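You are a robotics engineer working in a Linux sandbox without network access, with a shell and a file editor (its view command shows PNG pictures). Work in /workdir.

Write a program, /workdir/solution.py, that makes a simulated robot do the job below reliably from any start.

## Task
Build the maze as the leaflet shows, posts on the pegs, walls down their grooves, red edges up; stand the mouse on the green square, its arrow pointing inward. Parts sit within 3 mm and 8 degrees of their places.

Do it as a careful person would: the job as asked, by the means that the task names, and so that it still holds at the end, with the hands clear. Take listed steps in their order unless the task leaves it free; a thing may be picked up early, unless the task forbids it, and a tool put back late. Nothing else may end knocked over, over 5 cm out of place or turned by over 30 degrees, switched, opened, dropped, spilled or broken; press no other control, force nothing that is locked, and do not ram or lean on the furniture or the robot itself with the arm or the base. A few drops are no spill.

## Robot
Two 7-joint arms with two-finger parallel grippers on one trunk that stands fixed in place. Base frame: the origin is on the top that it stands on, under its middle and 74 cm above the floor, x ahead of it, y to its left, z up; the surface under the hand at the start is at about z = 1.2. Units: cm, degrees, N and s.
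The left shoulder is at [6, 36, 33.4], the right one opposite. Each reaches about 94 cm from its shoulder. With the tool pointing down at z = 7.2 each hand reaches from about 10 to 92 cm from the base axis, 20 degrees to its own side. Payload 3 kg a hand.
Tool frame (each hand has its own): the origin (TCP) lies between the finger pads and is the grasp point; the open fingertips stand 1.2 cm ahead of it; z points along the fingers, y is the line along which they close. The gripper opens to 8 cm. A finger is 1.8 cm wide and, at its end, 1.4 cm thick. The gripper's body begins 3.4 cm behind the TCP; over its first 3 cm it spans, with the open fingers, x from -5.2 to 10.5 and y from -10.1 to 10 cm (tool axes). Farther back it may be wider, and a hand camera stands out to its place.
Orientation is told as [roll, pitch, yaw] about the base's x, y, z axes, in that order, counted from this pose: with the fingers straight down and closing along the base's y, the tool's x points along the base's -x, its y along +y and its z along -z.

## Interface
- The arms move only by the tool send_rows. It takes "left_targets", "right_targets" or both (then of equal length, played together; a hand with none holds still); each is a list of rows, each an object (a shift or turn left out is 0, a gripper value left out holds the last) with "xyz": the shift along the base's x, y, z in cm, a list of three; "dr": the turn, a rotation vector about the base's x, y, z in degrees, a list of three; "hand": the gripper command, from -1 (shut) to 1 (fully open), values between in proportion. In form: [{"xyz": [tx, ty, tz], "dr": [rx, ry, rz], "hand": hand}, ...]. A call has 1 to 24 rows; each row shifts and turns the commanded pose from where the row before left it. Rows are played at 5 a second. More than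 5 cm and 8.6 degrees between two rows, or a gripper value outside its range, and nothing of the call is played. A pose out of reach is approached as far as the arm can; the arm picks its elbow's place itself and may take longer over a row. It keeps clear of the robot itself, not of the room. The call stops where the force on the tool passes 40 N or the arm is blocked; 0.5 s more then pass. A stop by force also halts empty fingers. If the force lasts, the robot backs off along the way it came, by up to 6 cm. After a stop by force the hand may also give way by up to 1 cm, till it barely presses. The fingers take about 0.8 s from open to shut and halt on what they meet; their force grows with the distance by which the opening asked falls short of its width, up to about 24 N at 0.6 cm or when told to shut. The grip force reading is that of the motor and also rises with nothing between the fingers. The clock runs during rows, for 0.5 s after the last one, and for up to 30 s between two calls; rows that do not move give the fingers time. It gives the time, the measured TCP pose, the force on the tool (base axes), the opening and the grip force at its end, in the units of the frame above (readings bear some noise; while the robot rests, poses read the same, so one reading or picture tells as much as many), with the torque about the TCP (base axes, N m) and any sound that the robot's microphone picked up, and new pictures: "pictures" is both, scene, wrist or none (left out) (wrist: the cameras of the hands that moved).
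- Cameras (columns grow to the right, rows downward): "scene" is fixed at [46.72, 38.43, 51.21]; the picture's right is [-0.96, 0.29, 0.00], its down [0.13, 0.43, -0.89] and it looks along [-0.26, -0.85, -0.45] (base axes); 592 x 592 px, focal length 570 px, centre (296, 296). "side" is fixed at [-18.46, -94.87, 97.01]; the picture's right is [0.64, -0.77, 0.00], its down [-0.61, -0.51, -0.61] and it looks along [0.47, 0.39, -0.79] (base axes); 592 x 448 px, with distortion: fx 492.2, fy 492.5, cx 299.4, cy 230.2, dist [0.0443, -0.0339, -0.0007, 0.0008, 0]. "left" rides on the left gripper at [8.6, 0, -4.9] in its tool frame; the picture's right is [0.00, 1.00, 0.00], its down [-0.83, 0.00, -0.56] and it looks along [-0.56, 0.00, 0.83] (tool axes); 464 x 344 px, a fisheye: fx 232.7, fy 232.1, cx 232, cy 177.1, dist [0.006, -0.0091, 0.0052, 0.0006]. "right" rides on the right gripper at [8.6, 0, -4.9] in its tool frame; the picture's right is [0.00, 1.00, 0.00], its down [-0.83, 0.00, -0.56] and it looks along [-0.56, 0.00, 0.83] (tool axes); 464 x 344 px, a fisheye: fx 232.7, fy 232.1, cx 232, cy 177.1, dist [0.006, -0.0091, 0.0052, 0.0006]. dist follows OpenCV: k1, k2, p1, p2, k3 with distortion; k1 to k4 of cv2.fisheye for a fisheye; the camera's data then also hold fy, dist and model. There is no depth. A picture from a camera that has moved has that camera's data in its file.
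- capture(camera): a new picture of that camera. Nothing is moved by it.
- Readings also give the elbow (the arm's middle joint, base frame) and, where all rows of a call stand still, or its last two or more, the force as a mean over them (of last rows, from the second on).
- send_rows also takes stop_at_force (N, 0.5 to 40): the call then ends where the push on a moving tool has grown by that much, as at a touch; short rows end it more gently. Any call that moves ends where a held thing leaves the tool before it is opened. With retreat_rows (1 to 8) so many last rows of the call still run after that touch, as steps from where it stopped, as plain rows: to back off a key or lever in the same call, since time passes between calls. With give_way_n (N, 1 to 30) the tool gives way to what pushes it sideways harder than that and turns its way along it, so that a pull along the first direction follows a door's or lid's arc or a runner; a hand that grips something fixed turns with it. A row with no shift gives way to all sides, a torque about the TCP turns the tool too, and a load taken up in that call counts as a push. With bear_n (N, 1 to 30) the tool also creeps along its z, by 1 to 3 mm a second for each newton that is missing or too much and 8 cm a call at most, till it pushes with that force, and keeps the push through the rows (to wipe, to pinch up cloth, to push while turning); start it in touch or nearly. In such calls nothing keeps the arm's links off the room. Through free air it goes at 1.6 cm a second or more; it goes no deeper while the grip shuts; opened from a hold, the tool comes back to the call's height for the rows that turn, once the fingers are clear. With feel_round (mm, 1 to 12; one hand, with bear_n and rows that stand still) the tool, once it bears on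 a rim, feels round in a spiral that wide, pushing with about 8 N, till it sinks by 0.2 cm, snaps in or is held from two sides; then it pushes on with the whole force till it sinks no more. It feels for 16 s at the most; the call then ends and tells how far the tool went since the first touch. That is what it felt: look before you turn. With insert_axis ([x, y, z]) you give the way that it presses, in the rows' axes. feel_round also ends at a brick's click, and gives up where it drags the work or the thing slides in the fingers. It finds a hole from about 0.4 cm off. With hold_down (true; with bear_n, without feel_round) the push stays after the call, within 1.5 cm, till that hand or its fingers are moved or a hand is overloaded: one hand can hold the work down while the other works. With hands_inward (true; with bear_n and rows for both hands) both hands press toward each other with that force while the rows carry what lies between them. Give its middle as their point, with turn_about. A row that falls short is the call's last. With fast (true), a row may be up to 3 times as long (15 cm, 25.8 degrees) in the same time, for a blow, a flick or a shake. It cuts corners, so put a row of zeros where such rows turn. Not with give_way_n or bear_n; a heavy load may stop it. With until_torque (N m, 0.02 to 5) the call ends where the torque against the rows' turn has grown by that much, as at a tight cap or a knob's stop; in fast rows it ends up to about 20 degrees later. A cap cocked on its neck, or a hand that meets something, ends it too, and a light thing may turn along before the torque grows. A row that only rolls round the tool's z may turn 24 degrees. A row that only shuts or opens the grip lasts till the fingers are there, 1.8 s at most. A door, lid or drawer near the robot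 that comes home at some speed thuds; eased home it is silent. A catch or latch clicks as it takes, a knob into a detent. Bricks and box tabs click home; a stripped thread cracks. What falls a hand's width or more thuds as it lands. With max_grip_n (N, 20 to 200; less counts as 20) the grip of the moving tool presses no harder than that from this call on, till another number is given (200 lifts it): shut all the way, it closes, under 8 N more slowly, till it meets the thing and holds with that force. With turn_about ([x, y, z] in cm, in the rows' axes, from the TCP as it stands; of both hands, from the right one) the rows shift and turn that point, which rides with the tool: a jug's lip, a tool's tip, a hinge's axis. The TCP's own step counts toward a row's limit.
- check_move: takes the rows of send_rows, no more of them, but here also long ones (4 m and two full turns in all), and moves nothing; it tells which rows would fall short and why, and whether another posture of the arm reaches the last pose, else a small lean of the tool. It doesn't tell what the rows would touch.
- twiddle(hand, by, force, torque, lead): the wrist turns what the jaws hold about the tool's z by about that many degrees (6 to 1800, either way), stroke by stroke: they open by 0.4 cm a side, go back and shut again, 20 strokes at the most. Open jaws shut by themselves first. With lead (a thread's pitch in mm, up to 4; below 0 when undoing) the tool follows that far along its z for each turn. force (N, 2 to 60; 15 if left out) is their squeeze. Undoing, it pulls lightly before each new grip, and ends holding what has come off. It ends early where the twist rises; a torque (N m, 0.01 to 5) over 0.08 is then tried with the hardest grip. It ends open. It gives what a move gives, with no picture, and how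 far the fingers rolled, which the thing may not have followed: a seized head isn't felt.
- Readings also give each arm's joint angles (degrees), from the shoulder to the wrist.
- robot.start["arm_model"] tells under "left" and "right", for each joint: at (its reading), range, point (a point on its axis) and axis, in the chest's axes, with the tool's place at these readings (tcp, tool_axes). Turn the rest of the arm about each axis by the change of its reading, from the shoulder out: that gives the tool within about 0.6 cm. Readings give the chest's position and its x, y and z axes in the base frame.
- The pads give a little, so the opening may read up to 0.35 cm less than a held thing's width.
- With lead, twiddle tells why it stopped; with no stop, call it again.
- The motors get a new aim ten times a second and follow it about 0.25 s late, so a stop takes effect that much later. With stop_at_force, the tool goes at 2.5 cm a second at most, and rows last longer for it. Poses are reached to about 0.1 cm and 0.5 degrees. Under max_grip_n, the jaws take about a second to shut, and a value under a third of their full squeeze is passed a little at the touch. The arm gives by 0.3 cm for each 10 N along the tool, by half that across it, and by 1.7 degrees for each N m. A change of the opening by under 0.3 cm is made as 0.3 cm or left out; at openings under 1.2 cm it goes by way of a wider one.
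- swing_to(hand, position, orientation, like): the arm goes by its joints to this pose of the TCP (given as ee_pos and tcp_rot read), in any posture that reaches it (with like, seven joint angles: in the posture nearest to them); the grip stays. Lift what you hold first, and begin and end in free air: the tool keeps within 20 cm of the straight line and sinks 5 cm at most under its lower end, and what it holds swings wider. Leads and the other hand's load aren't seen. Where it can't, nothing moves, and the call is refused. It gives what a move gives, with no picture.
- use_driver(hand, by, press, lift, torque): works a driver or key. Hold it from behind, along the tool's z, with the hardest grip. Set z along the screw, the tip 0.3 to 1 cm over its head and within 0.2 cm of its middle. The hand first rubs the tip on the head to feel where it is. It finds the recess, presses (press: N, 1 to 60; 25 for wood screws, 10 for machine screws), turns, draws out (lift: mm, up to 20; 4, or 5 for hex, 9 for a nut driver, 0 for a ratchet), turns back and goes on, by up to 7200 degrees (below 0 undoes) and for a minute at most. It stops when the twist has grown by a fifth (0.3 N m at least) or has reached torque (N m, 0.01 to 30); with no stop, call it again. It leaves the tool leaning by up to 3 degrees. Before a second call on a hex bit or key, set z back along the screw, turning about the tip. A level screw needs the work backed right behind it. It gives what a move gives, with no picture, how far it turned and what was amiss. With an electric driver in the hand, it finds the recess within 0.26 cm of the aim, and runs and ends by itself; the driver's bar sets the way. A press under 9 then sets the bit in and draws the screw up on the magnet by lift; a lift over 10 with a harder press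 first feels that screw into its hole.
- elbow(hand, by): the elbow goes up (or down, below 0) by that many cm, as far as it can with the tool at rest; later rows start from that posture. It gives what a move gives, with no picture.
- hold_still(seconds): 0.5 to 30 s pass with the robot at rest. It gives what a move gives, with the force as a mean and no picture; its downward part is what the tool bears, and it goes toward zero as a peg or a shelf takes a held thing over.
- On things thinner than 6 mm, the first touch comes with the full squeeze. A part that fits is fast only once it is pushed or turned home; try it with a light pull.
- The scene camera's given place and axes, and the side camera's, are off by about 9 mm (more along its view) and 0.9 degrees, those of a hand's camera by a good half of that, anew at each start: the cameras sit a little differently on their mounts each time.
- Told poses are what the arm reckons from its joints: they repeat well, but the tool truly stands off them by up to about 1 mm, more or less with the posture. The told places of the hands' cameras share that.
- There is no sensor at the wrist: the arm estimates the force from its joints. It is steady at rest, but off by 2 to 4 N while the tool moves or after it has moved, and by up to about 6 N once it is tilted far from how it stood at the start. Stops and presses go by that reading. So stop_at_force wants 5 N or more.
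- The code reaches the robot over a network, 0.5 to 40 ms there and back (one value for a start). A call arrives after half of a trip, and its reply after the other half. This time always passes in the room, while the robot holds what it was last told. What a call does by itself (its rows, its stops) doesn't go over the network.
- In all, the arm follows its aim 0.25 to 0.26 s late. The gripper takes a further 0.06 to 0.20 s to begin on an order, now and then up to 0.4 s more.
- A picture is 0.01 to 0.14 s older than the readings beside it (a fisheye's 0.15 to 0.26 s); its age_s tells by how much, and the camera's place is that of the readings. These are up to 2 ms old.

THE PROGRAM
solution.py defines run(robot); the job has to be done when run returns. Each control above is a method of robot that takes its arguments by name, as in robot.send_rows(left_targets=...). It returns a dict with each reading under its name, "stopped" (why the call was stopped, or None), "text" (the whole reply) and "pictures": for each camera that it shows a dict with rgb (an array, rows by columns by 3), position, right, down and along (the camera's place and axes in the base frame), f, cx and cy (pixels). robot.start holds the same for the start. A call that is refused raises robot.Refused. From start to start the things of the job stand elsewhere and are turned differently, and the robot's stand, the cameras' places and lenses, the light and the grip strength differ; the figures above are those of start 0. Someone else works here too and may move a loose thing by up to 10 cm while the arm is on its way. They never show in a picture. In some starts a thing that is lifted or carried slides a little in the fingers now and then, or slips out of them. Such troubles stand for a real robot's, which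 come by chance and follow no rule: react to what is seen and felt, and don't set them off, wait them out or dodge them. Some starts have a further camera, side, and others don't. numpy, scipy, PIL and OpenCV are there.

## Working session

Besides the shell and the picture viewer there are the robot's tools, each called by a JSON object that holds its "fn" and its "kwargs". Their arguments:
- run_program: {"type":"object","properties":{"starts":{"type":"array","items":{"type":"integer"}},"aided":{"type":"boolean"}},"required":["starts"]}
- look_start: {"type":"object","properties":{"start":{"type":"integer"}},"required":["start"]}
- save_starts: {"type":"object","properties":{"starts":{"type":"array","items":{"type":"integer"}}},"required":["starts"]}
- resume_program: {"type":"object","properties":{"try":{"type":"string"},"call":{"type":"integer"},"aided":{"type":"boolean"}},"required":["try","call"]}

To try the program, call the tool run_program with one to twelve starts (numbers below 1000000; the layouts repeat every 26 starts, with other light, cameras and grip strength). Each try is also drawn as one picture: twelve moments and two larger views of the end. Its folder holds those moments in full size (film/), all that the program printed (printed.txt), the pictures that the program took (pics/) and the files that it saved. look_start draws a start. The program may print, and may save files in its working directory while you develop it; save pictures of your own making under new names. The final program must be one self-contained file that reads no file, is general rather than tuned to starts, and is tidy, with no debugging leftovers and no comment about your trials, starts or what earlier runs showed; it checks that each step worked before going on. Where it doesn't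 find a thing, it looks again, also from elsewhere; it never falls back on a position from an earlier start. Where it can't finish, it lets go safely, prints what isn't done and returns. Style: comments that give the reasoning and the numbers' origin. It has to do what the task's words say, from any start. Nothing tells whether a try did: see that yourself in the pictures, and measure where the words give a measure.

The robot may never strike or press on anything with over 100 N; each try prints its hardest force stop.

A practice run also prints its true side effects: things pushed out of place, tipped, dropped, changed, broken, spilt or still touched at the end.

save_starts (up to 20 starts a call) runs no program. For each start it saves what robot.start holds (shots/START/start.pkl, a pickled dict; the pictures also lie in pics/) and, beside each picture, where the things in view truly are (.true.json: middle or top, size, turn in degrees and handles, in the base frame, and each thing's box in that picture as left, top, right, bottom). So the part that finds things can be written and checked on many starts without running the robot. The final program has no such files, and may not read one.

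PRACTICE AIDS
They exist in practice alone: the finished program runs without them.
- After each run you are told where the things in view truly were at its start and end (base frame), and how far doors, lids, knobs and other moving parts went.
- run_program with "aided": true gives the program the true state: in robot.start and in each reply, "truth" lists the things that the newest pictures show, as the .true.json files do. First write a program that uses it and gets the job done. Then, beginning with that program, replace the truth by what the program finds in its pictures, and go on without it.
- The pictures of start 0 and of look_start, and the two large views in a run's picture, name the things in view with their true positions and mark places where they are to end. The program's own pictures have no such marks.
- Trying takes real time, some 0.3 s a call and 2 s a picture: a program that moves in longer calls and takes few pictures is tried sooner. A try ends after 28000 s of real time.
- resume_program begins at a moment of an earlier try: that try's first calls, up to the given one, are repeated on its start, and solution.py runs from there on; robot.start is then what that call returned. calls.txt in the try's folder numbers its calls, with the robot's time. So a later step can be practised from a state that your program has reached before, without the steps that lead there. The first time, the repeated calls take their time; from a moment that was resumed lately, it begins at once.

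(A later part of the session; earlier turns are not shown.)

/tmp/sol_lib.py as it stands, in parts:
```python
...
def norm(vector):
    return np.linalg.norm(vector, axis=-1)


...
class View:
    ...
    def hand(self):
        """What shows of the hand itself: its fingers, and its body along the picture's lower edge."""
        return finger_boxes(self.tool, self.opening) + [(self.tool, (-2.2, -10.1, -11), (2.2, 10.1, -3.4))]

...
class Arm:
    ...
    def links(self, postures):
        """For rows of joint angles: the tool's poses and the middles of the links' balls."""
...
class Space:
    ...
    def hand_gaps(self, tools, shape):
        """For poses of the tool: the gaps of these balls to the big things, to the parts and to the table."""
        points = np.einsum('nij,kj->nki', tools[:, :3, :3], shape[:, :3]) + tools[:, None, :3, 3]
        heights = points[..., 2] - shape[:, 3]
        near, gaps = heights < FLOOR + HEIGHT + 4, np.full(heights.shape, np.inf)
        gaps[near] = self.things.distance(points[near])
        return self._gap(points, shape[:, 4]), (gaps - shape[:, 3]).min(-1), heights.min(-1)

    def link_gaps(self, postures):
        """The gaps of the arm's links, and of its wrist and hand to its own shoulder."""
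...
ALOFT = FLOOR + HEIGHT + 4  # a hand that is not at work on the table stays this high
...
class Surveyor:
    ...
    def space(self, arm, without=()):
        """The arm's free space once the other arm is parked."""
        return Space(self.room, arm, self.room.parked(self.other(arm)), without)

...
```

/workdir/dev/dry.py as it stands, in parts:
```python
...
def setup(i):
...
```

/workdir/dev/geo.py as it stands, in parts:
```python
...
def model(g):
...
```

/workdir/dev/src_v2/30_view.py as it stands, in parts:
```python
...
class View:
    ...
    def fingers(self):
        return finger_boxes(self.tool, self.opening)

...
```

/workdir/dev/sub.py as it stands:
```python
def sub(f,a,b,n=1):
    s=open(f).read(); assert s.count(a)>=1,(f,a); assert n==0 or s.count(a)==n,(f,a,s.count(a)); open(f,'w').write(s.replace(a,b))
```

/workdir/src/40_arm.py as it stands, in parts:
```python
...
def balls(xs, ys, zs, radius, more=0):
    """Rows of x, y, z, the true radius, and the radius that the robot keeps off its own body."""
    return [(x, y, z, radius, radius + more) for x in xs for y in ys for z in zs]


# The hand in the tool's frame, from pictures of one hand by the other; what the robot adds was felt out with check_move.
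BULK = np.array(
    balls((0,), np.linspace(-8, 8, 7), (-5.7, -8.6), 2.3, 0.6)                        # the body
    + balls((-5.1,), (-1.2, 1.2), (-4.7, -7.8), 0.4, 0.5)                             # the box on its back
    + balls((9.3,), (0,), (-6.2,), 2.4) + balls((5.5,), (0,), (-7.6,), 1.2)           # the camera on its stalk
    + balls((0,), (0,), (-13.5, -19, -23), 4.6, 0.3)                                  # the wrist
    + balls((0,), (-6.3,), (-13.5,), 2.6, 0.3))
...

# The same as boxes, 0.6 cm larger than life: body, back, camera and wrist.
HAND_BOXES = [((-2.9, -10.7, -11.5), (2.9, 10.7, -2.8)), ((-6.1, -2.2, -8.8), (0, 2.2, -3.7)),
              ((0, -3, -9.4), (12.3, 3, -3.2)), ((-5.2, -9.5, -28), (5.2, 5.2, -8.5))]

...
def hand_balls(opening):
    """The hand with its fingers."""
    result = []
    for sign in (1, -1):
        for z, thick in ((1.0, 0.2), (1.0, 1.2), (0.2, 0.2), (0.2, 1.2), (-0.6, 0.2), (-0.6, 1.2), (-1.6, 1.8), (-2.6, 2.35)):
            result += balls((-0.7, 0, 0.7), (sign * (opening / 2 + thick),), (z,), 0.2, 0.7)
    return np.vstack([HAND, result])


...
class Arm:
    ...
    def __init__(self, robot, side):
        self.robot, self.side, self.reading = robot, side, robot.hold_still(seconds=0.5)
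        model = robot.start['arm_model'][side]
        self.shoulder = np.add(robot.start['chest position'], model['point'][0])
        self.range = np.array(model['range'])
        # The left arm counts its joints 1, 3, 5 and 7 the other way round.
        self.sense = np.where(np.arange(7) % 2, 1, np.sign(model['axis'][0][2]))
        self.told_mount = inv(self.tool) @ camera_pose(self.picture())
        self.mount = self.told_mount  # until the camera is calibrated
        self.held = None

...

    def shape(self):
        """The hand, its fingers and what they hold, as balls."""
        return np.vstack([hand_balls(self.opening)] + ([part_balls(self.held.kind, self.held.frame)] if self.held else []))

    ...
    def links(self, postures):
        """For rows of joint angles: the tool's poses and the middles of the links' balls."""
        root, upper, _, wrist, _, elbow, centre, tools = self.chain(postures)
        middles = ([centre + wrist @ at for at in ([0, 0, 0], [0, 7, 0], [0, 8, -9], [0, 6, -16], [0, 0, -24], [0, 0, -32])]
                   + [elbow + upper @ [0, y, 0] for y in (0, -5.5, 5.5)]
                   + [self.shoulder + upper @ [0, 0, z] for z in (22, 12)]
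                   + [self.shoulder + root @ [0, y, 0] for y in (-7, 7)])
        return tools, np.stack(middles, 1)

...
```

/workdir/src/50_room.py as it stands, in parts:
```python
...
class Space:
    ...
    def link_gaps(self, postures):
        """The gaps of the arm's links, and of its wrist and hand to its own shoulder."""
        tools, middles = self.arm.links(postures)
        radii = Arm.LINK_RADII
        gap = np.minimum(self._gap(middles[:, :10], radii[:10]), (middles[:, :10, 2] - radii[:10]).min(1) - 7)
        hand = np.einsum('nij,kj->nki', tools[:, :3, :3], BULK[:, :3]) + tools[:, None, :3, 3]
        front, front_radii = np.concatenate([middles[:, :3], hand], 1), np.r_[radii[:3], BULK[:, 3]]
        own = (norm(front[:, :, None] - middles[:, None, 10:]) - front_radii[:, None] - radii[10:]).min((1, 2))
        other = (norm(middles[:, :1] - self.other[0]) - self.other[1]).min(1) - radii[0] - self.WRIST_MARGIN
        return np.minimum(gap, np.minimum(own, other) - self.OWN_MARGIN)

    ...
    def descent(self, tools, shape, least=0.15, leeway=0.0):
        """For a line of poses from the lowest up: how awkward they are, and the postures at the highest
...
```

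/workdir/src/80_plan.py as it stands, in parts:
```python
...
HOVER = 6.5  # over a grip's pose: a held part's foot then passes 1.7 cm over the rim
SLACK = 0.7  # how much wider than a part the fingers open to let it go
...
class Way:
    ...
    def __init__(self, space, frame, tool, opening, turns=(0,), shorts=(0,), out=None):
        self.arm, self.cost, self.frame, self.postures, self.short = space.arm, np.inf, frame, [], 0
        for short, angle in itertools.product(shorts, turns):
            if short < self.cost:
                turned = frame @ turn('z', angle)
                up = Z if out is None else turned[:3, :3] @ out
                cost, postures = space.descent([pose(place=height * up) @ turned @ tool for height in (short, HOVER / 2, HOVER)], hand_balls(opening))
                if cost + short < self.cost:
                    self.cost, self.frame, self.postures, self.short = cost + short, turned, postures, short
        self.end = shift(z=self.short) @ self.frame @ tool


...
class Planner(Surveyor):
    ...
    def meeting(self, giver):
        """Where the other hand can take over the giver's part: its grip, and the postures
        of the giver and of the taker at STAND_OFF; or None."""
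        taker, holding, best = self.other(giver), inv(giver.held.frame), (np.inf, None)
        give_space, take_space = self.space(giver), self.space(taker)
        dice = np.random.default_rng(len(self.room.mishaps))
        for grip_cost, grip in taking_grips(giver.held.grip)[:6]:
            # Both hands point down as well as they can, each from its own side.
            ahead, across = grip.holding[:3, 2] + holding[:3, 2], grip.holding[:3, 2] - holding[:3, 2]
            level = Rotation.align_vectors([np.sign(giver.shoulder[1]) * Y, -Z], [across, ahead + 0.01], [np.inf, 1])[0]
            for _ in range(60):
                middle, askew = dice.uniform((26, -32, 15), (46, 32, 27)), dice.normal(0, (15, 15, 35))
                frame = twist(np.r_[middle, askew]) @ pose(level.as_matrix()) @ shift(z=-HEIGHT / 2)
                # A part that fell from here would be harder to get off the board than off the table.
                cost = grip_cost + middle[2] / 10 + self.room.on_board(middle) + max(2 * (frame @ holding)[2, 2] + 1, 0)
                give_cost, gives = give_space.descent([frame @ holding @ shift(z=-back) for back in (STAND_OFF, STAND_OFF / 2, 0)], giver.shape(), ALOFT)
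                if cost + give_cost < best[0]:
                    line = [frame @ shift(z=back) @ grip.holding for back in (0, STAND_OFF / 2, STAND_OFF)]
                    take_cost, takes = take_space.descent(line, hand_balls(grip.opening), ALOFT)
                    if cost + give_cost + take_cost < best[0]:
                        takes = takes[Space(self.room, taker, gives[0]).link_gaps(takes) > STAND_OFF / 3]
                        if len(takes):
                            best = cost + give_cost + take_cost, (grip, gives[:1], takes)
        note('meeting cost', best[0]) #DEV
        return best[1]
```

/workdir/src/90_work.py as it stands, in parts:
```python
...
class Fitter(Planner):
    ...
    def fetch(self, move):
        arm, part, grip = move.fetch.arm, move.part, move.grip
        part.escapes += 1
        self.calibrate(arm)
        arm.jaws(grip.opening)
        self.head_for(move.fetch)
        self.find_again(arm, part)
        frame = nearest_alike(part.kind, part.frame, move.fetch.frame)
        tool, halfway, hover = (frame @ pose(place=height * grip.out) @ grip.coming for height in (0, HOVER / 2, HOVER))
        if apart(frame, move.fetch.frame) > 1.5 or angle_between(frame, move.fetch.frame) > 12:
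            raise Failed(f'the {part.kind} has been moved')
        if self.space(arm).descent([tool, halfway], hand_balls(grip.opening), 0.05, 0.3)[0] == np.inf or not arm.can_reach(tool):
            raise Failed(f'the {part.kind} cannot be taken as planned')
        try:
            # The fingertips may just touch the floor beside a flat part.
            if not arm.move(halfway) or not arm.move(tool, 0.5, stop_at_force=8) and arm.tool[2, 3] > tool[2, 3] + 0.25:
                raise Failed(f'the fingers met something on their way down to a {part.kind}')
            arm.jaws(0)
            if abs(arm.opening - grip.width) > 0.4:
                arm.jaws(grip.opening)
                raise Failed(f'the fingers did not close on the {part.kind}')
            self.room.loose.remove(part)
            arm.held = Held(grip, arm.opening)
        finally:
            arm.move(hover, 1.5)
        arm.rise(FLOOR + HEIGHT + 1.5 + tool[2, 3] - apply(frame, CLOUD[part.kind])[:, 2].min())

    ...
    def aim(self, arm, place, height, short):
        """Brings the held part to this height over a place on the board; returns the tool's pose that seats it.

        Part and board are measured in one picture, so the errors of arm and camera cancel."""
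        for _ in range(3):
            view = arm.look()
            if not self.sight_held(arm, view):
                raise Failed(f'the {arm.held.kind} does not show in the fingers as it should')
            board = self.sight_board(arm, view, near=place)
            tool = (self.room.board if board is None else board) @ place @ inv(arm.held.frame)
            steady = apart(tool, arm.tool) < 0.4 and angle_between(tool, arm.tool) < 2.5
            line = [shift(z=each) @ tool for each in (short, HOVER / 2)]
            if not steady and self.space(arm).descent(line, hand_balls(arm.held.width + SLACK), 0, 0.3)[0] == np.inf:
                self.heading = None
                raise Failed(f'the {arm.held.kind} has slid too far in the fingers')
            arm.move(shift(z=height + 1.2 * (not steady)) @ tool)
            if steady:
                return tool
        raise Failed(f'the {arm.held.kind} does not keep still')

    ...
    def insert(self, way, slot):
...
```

```bash
cd /workdir && cat dev/sub.py && cp -r src /tmp/src_027 && python - <<'E'
import sys; sys.path.insert(0,'dev')
from sub import sub
f='src/40_arm.py'
sub(f,"# The hand in the tool's frame, from pictures","# The right hand in the tool's frame, from pictures")
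sub(f,"# The same as boxes, 0.6 cm larger than life: body, back, camera and wrist.","# Either hand as boxes, 0.6 cm larger than life: body, back, camera and wrist.")
sub(f,"((-5.2, -9.5, -28), (5.2, 5.2, -8.5))]","((-5.2, -5.2, -28), (5.2, 5.2, -8.5)), ((-3.2, -9.5, -17), (3.2, 9.5, -10))]")
sub(f,'''    """The hand with its fingers."""''','''    """The right hand with its fingers."""''')
sub(f,'''        # The left arm counts its joints 1, 3, 5 and 7 the other way round.
        self.sense = np.where(np.arange(7) % 2, 1, np.sign(model['axis'][0][2]))
''','''        # The left arm is the right one's mirror image, so it counts its joints 1, 3, 5 and 7 the other way round.
        self.mirror = np.array([1, np.sign(model['axis'][0][2]), 1])
        self.sense = np.where(np.arange(7) % 2, 1, self.mirror[1])
''')
sub(f,'''    def shape(self):
        """The hand, its fingers and what they hold, as balls."""
        return np.vstack([hand_balls(self.opening)] +''','''    def hand(self, opening):
        """The hand and its fingers as balls."""
        return hand_balls(opening) * (*self.mirror, 1, 1)

    def shape(self):
        """The same as they are now, with what they hold."""
        return np.vstack([self.hand(self.opening)] +''')
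sub(f,'''        middles = ([centre + wrist @ at for at in ([0, 0, 0], [0, 7, 0], [0, 8, -9], [0, 6, -16], [0, 0, -24], [0, 0, -32])]
''','''        middles = ([centre + wrist @ (at * self.mirror) for at in ([0, 0, 0], [0, 7, 0], [0, 8, -9], [0, 6, -16], [0, 0, -24], [0, 0, -32])]
''')
sub('src/50_room.py',"tools[:, :3, :3], BULK[:, :3]) +","tools[:, :3, :3], BULK[:, :3] * self.arm.mirror) +")
f='src/80_plan.py'
sub(f,"for height in (short, HOVER / 2, HOVER)], hand_balls(opening))","for height in (short, HOVER / 2, HOVER)], self.arm.hand(opening))")
sub(f,"take_space.descent(line, hand_balls(grip.opening), ALOFT)","take_space.descent(line, taker.hand(grip.opening), ALOFT)")
f='src/90_work.py'
sub(f,"descent([tool, halfway], hand_balls(grip.opening)","descent([tool, halfway], arm.hand(grip.opening)")
sub(f,"descent(line, hand_balls(arm.held.width + SLACK)","descent(line, arm.hand(arm.held.width + SLACK)")
E
grep -n "hand_balls" src/*.py; cat dev/feas.py dev/lib.py; python dev/build.py
```

```text
def sub(f,a,b,n=1):
    s=open(f).read(); assert s.count(a)>=1,(f,a); assert n==0 or s.count(a)==n,(f,a,s.count(a)); open(f,'w').write(s.replace(a,b))
src/40_arm.py:66:def hand_balls(opening):
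src/40_arm.py:79:        boxes, shape = Boxes(finger_boxes(tool, opening) + [(tool, *box) for box in HAND_BOXES]), hand_balls(other_opening)
src/40_arm.py:141:        return hand_balls(opening) * (*self.mirror, 1, 1)
import sys; sys.path.insert(0,'dev')
from lib import *; from truth import *
import time
G=load('80'); globals().update(G)
class Rb:
    def hold_still(self,seconds): return self.start
    def capture(self,camera): return self.start
def world(i):
    r=Rb(); r.start=pickle.load(open(f'shots/{i}/start.pkl','rb'))
    P=Planner(r); room=P.room
    room.board=flat(36.45,YC[i]+0.4,0); room.leaflet=room.board@shift(18,1)
    room.loose=[Loose(k,flat(x,y,a+(90 if k=='mouse' else 0))) for k,x,y,a in things(i)]
    return P
def G2(kind,level):
    out=[]
    tilts=[(0,12,24,-10),(0,12,24,36,48,60,-10,-22),(0,20,40,55,-15,-25)][level]
    offs=[0] if kind!='wall' else [(0,1.8,-1.8),(0,1.8,-1.8,3,-3,3.9,-3.9),(0,3.3,-3.3)][level]
    mis=[(0,0)] if level<2 else [(r,y) for r in (0,15,-15,26,-26) for y in (0,20,-20,40,-40,60,-60)]
    for t in tilts:
        for o in offs:
            for r,y in mis:
                out.append((abs(t)/40+abs(o)/4+abs(r)/15+abs(y)/20,(t,o,r,y),shift(o,0,2.8+max(t-40,0)/100 if kind!='mouse' else 2.35)@turn('z',y)@turn('x',r)@turn('y',t)@DOWN))
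    return sorted(out,key=lambda g:g[0])
WID={'post':1.6,'wall':1.0,'mouse':2.6}
def best(P,kind,frame,level,without,lifts=(0,3,6.5),op=1.0):
    b=(np.inf,)
    for arm in P.arms:
        if norm(frame[:2,3]-arm.shoulder[:2])>100: continue
        sp=P.space(arm,without)
        for c,name,g in G2(kind,level):
            if c>b[0]: break
            for fl in {'post':(0,90,180,270),'wall':(0,180),'mouse':(0,90,180,270)}[kind]:
                shape=np.vstack([HAND,finger_balls((4.6 if kind=='mouse' and fl in (0,180) else WID[kind])+op+(abs(name[3])/20+abs(name[2])/20))])
                t=frame@(shift(-1.47) if kind=='mouse' else np.eye(4))@turn('z',fl)@g
                cc,Q=sp.descent([shift(z=h)@t for h in lifts],shape)
                if cc+c<b[0]: b=(round(float(cc+c),2),arm.side,name,fl,Q[0].round().astype(int).tolist())
    return b
if __name__=='__main__':
    t0=time.time()
    for i in map(int,sys.argv[1:]):
        P=world(i); room=P.room
        todo=list(room.loose)
        for level in (0,0,0,1,1,2,2):
            for p in list(todo):
                b=best(P,p.kind,p.frame,level,p)
                if b[0]<np.inf:
                    todo.remove(p); room.loose.remove(p)
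                    if level>0: print(i,p.kind,p.frame[:2,3],round(yaw_of(p.frame)),'level',level,b,flush=True)
        for p in todo: print(i,p.kind,p.frame[:2,3],round(yaw_of(p.frame)),'INFEASIBLE',flush=True)
    print(time.time()-t0)
import glob, pickle, numpy as np
from PIL import Image
def load(upto='99'):
    g={'log':lambda *a:None,'note':print,'keep':lambda *a:None,'dump':lambda *a:None}
    fs=[f for f in sorted(glob.glob('/workdir/src/*.py')) if f.split('/')[-1][:2]<=upto and 'dev' not in f.split('/')[-1]]
    src=''.join(open(f).read() for f in fs)
    open('/tmp/sol_lib.py','w').write(src)
    exec(compile(src,'/tmp/sol_lib.py','exec'),g)
    return g
def getview(G,f):
    d=pickle.load(open(f,'rb')); v=G['View'](d['pic'],d['tool'],d['mount'],d['opening']); v.d=d; return v
2220 lines
```

```bash
cd /workdir && export OMP_NUM_THREADS=1 && cat > /tmp/t1.py <<'E'
import sys; sys.path.insert(0,'dev')
from dry import *
P=setup(0)
for arm in P.arms:
    sp=P.space(arm)
    for q in ([60,-33,-72,168,-68,37,-45],[60,-25,-60,167,-58,33,-43],[-60,-33,72,168,68,37,45]):
        q=np.array([q],float)
        tools,mid=arm.links(q); radii=Arm.LINK_RADII
        hand = np.einsum('nij,kj->nki', tools[:, :3, :3], BULK[:, :3]*arm.mirror) + tools[:, None, :3, 3]
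        front, fr = np.concatenate([mid[:, :3], hand], 1), np.r_[radii[:3], BULK[:, 3]]
        own=(norm(front[:, :, None] - mid[:, None, 10:]) - fr[:, None] - radii[10:]).min((1, 2))
        print(arm.side,q[0],sp.link_gaps(q).round(2),own.round(2),np.round(sp.hand_gaps(tools,arm.hand(2)),2).ravel(), tools[0,:3,3].round(1))
E
python /tmp/t1.py; grep -h "REFUSED" runs/02[0-9]*/log.txt | head -40
```

```text
right [ 60. -33. -72. 168. -68.  37. -45.] [-0.89] [1.11] [11.61   inf 12.04] [ 38.  -34.7  13.5]
right [ 60. -25. -60. 167. -58.  33. -43.] [1.94] [3.94] [13.01   inf 13.02] [ 38.9 -30.7  14.5]
right [-60. -33.  72. 168.  68.  37.  45.] [5.68] [7.68] [11.66   inf 12.04] [ 38.  -37.3  13.5]
left [ 60. -33. -72. 168. -68.  37. -45.] [-0.89] [1.11] [-7.84   inf 12.04] [38.  34.7 13.5]
left [ 60. -25. -60. 167. -58.  33. -43.] [1.94] [3.94] [-8.59   inf 13.02] [38.9 30.7 14.5]
left [-60. -33.  72. 168.  68.  37.  45.] [4.18] [7.68] [-7.84   inf 12.04] [38.  37.3 13.5]
  # REFUSED swing left [42.0, 30.0, 51.0, 128.0, -98.0, 35.0, -70.0] [-45.0, 28.0, 94.0, 166.0, -110.0, 86.0, -31.0] [37.7 17.  15.3] [ -12.   65. -175.] 3
  # REFUSED swing left [0.0, 27.0, 71.0, 147.0, -103.0, 59.0, -50.0] [-45.0, 28.0, 94.0, 166.0, -110.0, 86.0, -31.0] [37.7 17.  15.3] [ -12.   65. -175.] 2
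  # REFUSED swing left [-22.0, 24.0, 82.0, 156.0, -106.0, 70.0, -40.0] [-45.0, 28.0, 94.0, 166.0, -110.0, 86.0, -31.0] [37.7 17.  15.3] [ -12.   65. -175.] 1
  # REFUSED swing left [-34.0, 24.0, 88.0, 161.0, -107.0, 76.0, -35.0] [-45.0, 28.0, 94.0, 166.0, -110.0, 86.0, -31.0] [37.7 17.  15.3] [ -12.   65. -175.] 0
  # REFUSED swing left [-9.0, -6.0, 62.0, 164.0, -98.0, 56.0, -25.0] [-21.0, 48.0, 106.0, 172.0, -67.0, 51.0, 58.0] [-1.1  9.1 13.5] [  0.   1. -90.] 3
  # REFUSED swing left [-9.0, -6.0, 62.0, 164.0, -98.0, 56.0, -25.0] [-15.0, 21.0, 84.0, 168.0, -82.0, 54.0, 17.0] [17.2 12.6  6.4] [  17.   28. -125.] 2
  # REFUSED swing left [-9.0, -6.0, 62.0, 164.0, -98.0, 56.0, -25.0] [-12.0, 7.0, 73.0, 166.0, -90.0, 55.0, -4.0] [27.9 14.8  8.7] [  13.   47. -143.] 1
  # REFUSED swing left [-9.0, -6.0, 62.0, 164.0, -98.0, 56.0, -25.0] [-11.0, 1.0, 68.0, 165.0, -94.0, 55.0, -15.0] [33.  15.9 11.5] [   4.   57. -155.] 0
  # REFUSED swing left [-1.0, -2.0, 57.0, 165.0, -95.0, 55.0, -18.0] [-13.0, 20.0, 84.0, 169.0, -79.0, 50.0, 19.0] [15. 13.  6.] [  15.   26. -124.] 3
  # REFUSED swing left [-1.0, -2.0, 57.0, 165.0, -95.0, 55.0, -18.0] [-7.0, 9.0, 71.0, 167.0, -87.0, 53.0, 0.0] [24.9 14.8  7.4] [  13.   43. -139.] 2
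  # REFUSED swing left [-1.0, -2.0, 57.0, 165.0, -95.0, 55.0, -18.0] [-4.0, 4.0, 64.0, 166.0, -91.0, 54.0, -9.0] [29.7 15.6  9.5] [   9.   51. -149.] 1
  # REFUSED swing left [-1.0, -2.0, 57.0, 165.0, -95.0, 55.0, -18.0] [-3.0, 1.0, 61.0, 166.0, -93.0, 55.0, -13.0] [32.1 15.9 11. ] [   5.   56. -154.] 0
  # REFUSED swing left [-1.0, -2.0, 57.0, 165.0, -95.0, 55.0, -18.0] [-5.0, 19.0, 83.0, 166.0, -94.0, 84.0, 27.0] [25.4 10.5 12.7] [  55.   44. -109.] 3
  # REFUSED swing left [-1.0, -2.0, 57.0, 165.0, -95.0, 55.0, -18.0] [-3.0, 9.0, 70.0, 165.0, -94.0, 70.0, 5.0] [30.  13.6 11.5] [  31.   58. -130.] 2
  # REFUSED swing left [-1.0, -2.0, 57.0, 165.0, -95.0, 55.0, -18.0] [-2.0, 4.0, 64.0, 165.0, -95.0, 62.0, -7.0] [32.2 15.  11.8] [  15.   60. -146.] 1
  # REFUSED swing left [-1.0, -2.0, 57.0, 165.0, -95.0, 55.0, -18.0] [-2.0, 1.0, 60.0, 165.0, -95.0, 59.0, -12.0] [33.3 15.7 12.2] [   7.   60. -153.] 0
  # REFUSED swing left [-1.0, -2.0, 57.0, 165.0, -95.0, 55.0, -18.0] [-6.0, -5.0, 83.0, 166.0, -90.0, 45.0, 10.0] [23.1  8.4 10.6] [  32.   43. -138.] 3
  # REFUSED swing left [-1.0, -2.0, 57.0, 165.0, -95.0, 55.0, -18.0] [-4.0, -3.0, 70.0, 166.0, -92.0, 50.0, -4.0] [29.1 11.6 11.8] [  21.   53. -145.] 2
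  # REFUSED swing left [-1.0, -2.0, 57.0, 165.0, -95.0, 55.0, -18.0] [-2.0, -2.0, 64.0, 165.0, -94.0, 53.0, -11.0] [31.8 13.8 12.2] [  12.   57. -152.] 1
  # REFUSED swing left [-1.0, -2.0, 57.0, 165.0, -95.0, 55.0, -18.0] [-2.0, -2.0, 60.0, 165.0, -94.0, 54.0, -14.0] [33.1 15.  12.4] [   6.   58. -156.] 0
  # REFUSED swing left [-1.0, -2.0, 57.0, 165.0, -95.0, 55.0, -18.0] [-13.0, 20.0, 84.0, 169.0, -79.0, 50.0, 19.0] [15. 13.  6.] [  14.   26. -124.] 3
  # REFUSED swing left [-1.0, -2.0, 57.0, 165.0, -95.0, 55.0, -18.0] [-7.0, 9.0, 70.0, 167.0, -87.0, 53.0, 0.0] [24.9 14.8  7.3] [  13.   43. -139.] 2
  # REFUSED swing left [-1.0, -2.0, 57.0, 165.0, -95.0, 55.0, -18.0] [-4.0, 4.0, 64.0, 166.0, -91.0, 54.0, -9.0] [29.7 15.6  9.5] [   9.   51. -149.] 1
  # REFUSED swing left [-1.0, -2.0, 57.0, 165.0, -95.0, 55.0, -18.0] [-3.0, 1.0, 61.0, 166.0, -93.0, 55.0, -13.0] [32.1 15.9 10.9] [   5.   55. -154.] 0
  # REFUSED swing left [-1.0, -2.0, 57.0, 165.0, -95.0, 55.0, -18.0] [-12.0, 29.0, 73.0, 166.0, -85.0, 72.0, 19.0] [22.6 17.6  5.6] [  20.   40. -115.] 3
  # REFUSED swing left [-1.0, -2.0, 57.0, 165.0, -95.0, 55.0, -18.0] [-7.0, 14.0, 65.0, 166.0, -90.0, 64.0, 1.0] [28.8 17.5  7.8] [  14.   50. -135.] 2
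  # REFUSED swing left [-1.0, -2.0, 57.0, 165.0, -95.0, 55.0, -18.0] [-4.0, 6.0, 61.0, 165.0, -93.0, 60.0, -9.0] [31.7 17.   9.8] [   8.   55. -147.] 1
  # REFUSED swing left [-1.0, -2.0, 57.0, 165.0, -95.0, 55.0, -18.0] [-3.0, 2.0, 59.0, 165.0, -94.0, 58.0, -13.0] [33.1 16.7 11.1] [   5.   57. -153.] 0
  # REFUSED swing right [-108.0, -9.0, 85.0, 160.0, -153.0, -23.0, -78.0] [-120.0, -26.0, 76.0, 167.0, -124.0, -31.0, -6.0] [ 24.8 -45.6  11.6] [-1.  1. 90.] 3
  # REFUSED swing right [-114.0, -18.0, 80.0, 164.0, -137.0, -27.0, -43.0] [-120.0, -26.0, 76.0, 167.0, -124.0, -31.0, -6.0] [ 24.8 -45.6  11.6] [-1.  1. 90.] 2
  # REFUSED swing right [-117.0, -22.0, 78.0, 165.0, -130.0, -29.0, -25.0] [-120.0, -26.0, 76.0, 167.0, -124.0, -31.0, -6.0] [ 24.8 -45.6  11.6] [-1.  1. 90.] 1
  # REFUSED swing right [-118.0, -24.0, 78.0, 166.0, -127.0, -30.0, -15.0] [-120.0, -26.0, 76.0, 167.0, -124.0, -31.0, -6.0] [ 24.8 -45.6  11.6] [-1.  1. 90.] 0
  # REFUSED swing left [0.0, 1.0, 36.0, 99.0, -20.0, 41.0, -48.0] [51.0, 66.0, 36.0, 63.0, -25.0, 48.0, -41.0] [ 27.5 -41.5   9.3] [   0.  -16. -121.] 3
  # REFUSED swing left [25.0, 34.0, 36.0, 81.0, -24.0, 45.0, -44.0] [51.0, 66.0, 36.0, 63.0, -25.0, 48.0, -41.0] [ 27.5 -41.5   9.3] [   0.  -16. -121.] 2
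  # REFUSED swing left [38.0, 50.0, 36.0, 73.0, -25.0, 46.0, -42.0] [51.0, 66.0, 36.0, 63.0, -25.0, 48.0, -41.0] [ 27.5 -41.5   9.3] [   0.  -16. -121.] 1
  # REFUSED swing left [45.0, 58.0, 35.0, 68.0, -25.0, 47.0, -42.0] [51.0, 66.0, 36.0, 63.0, -25.0, 48.0, -41.0] [ 27.5 -41.5   9.3] [   0.  -16. -121.] 0
  # REFUSED swing right [18.0, -34.0, 42.0, 149.0, -83.0, 59.0, -28.0] [19.0, -91.0, 52.0, 166.0, -148.0, 72.0, -73.0] [ 9.8 -4.5 67.2] [167. -18. -46.] 3
  # REFUSED swing right [47.0, -46.0, 27.0, 160.0, -126.0, 88.0, -63.0] [19.0, -91.0, 52.0, 166.0, -148.0, 72.0, -73.0] [ 9.8 -4.5 67.2] [167. -18. -46.] 2
  # REFUSED swing right [74.0, -54.0, 6.0, 167.0, -160.0, 100.0, -95.0] [19.0, -91.0, 52.0, 166.0, -148.0, 72.0, -73.0] [ 9.8 -4.5 67.2] [167. -18. -46.] 1
  # REFUSED swing right [74.0, -54.0, 6.0, 167.0, -160.0, 100.0, -95.0] [47.0, -72.0, 29.0, 166.0, -154.0, 86.0, -84.0] [ 11.  -10.   72.4] [170.  -1. -31.] 0
```

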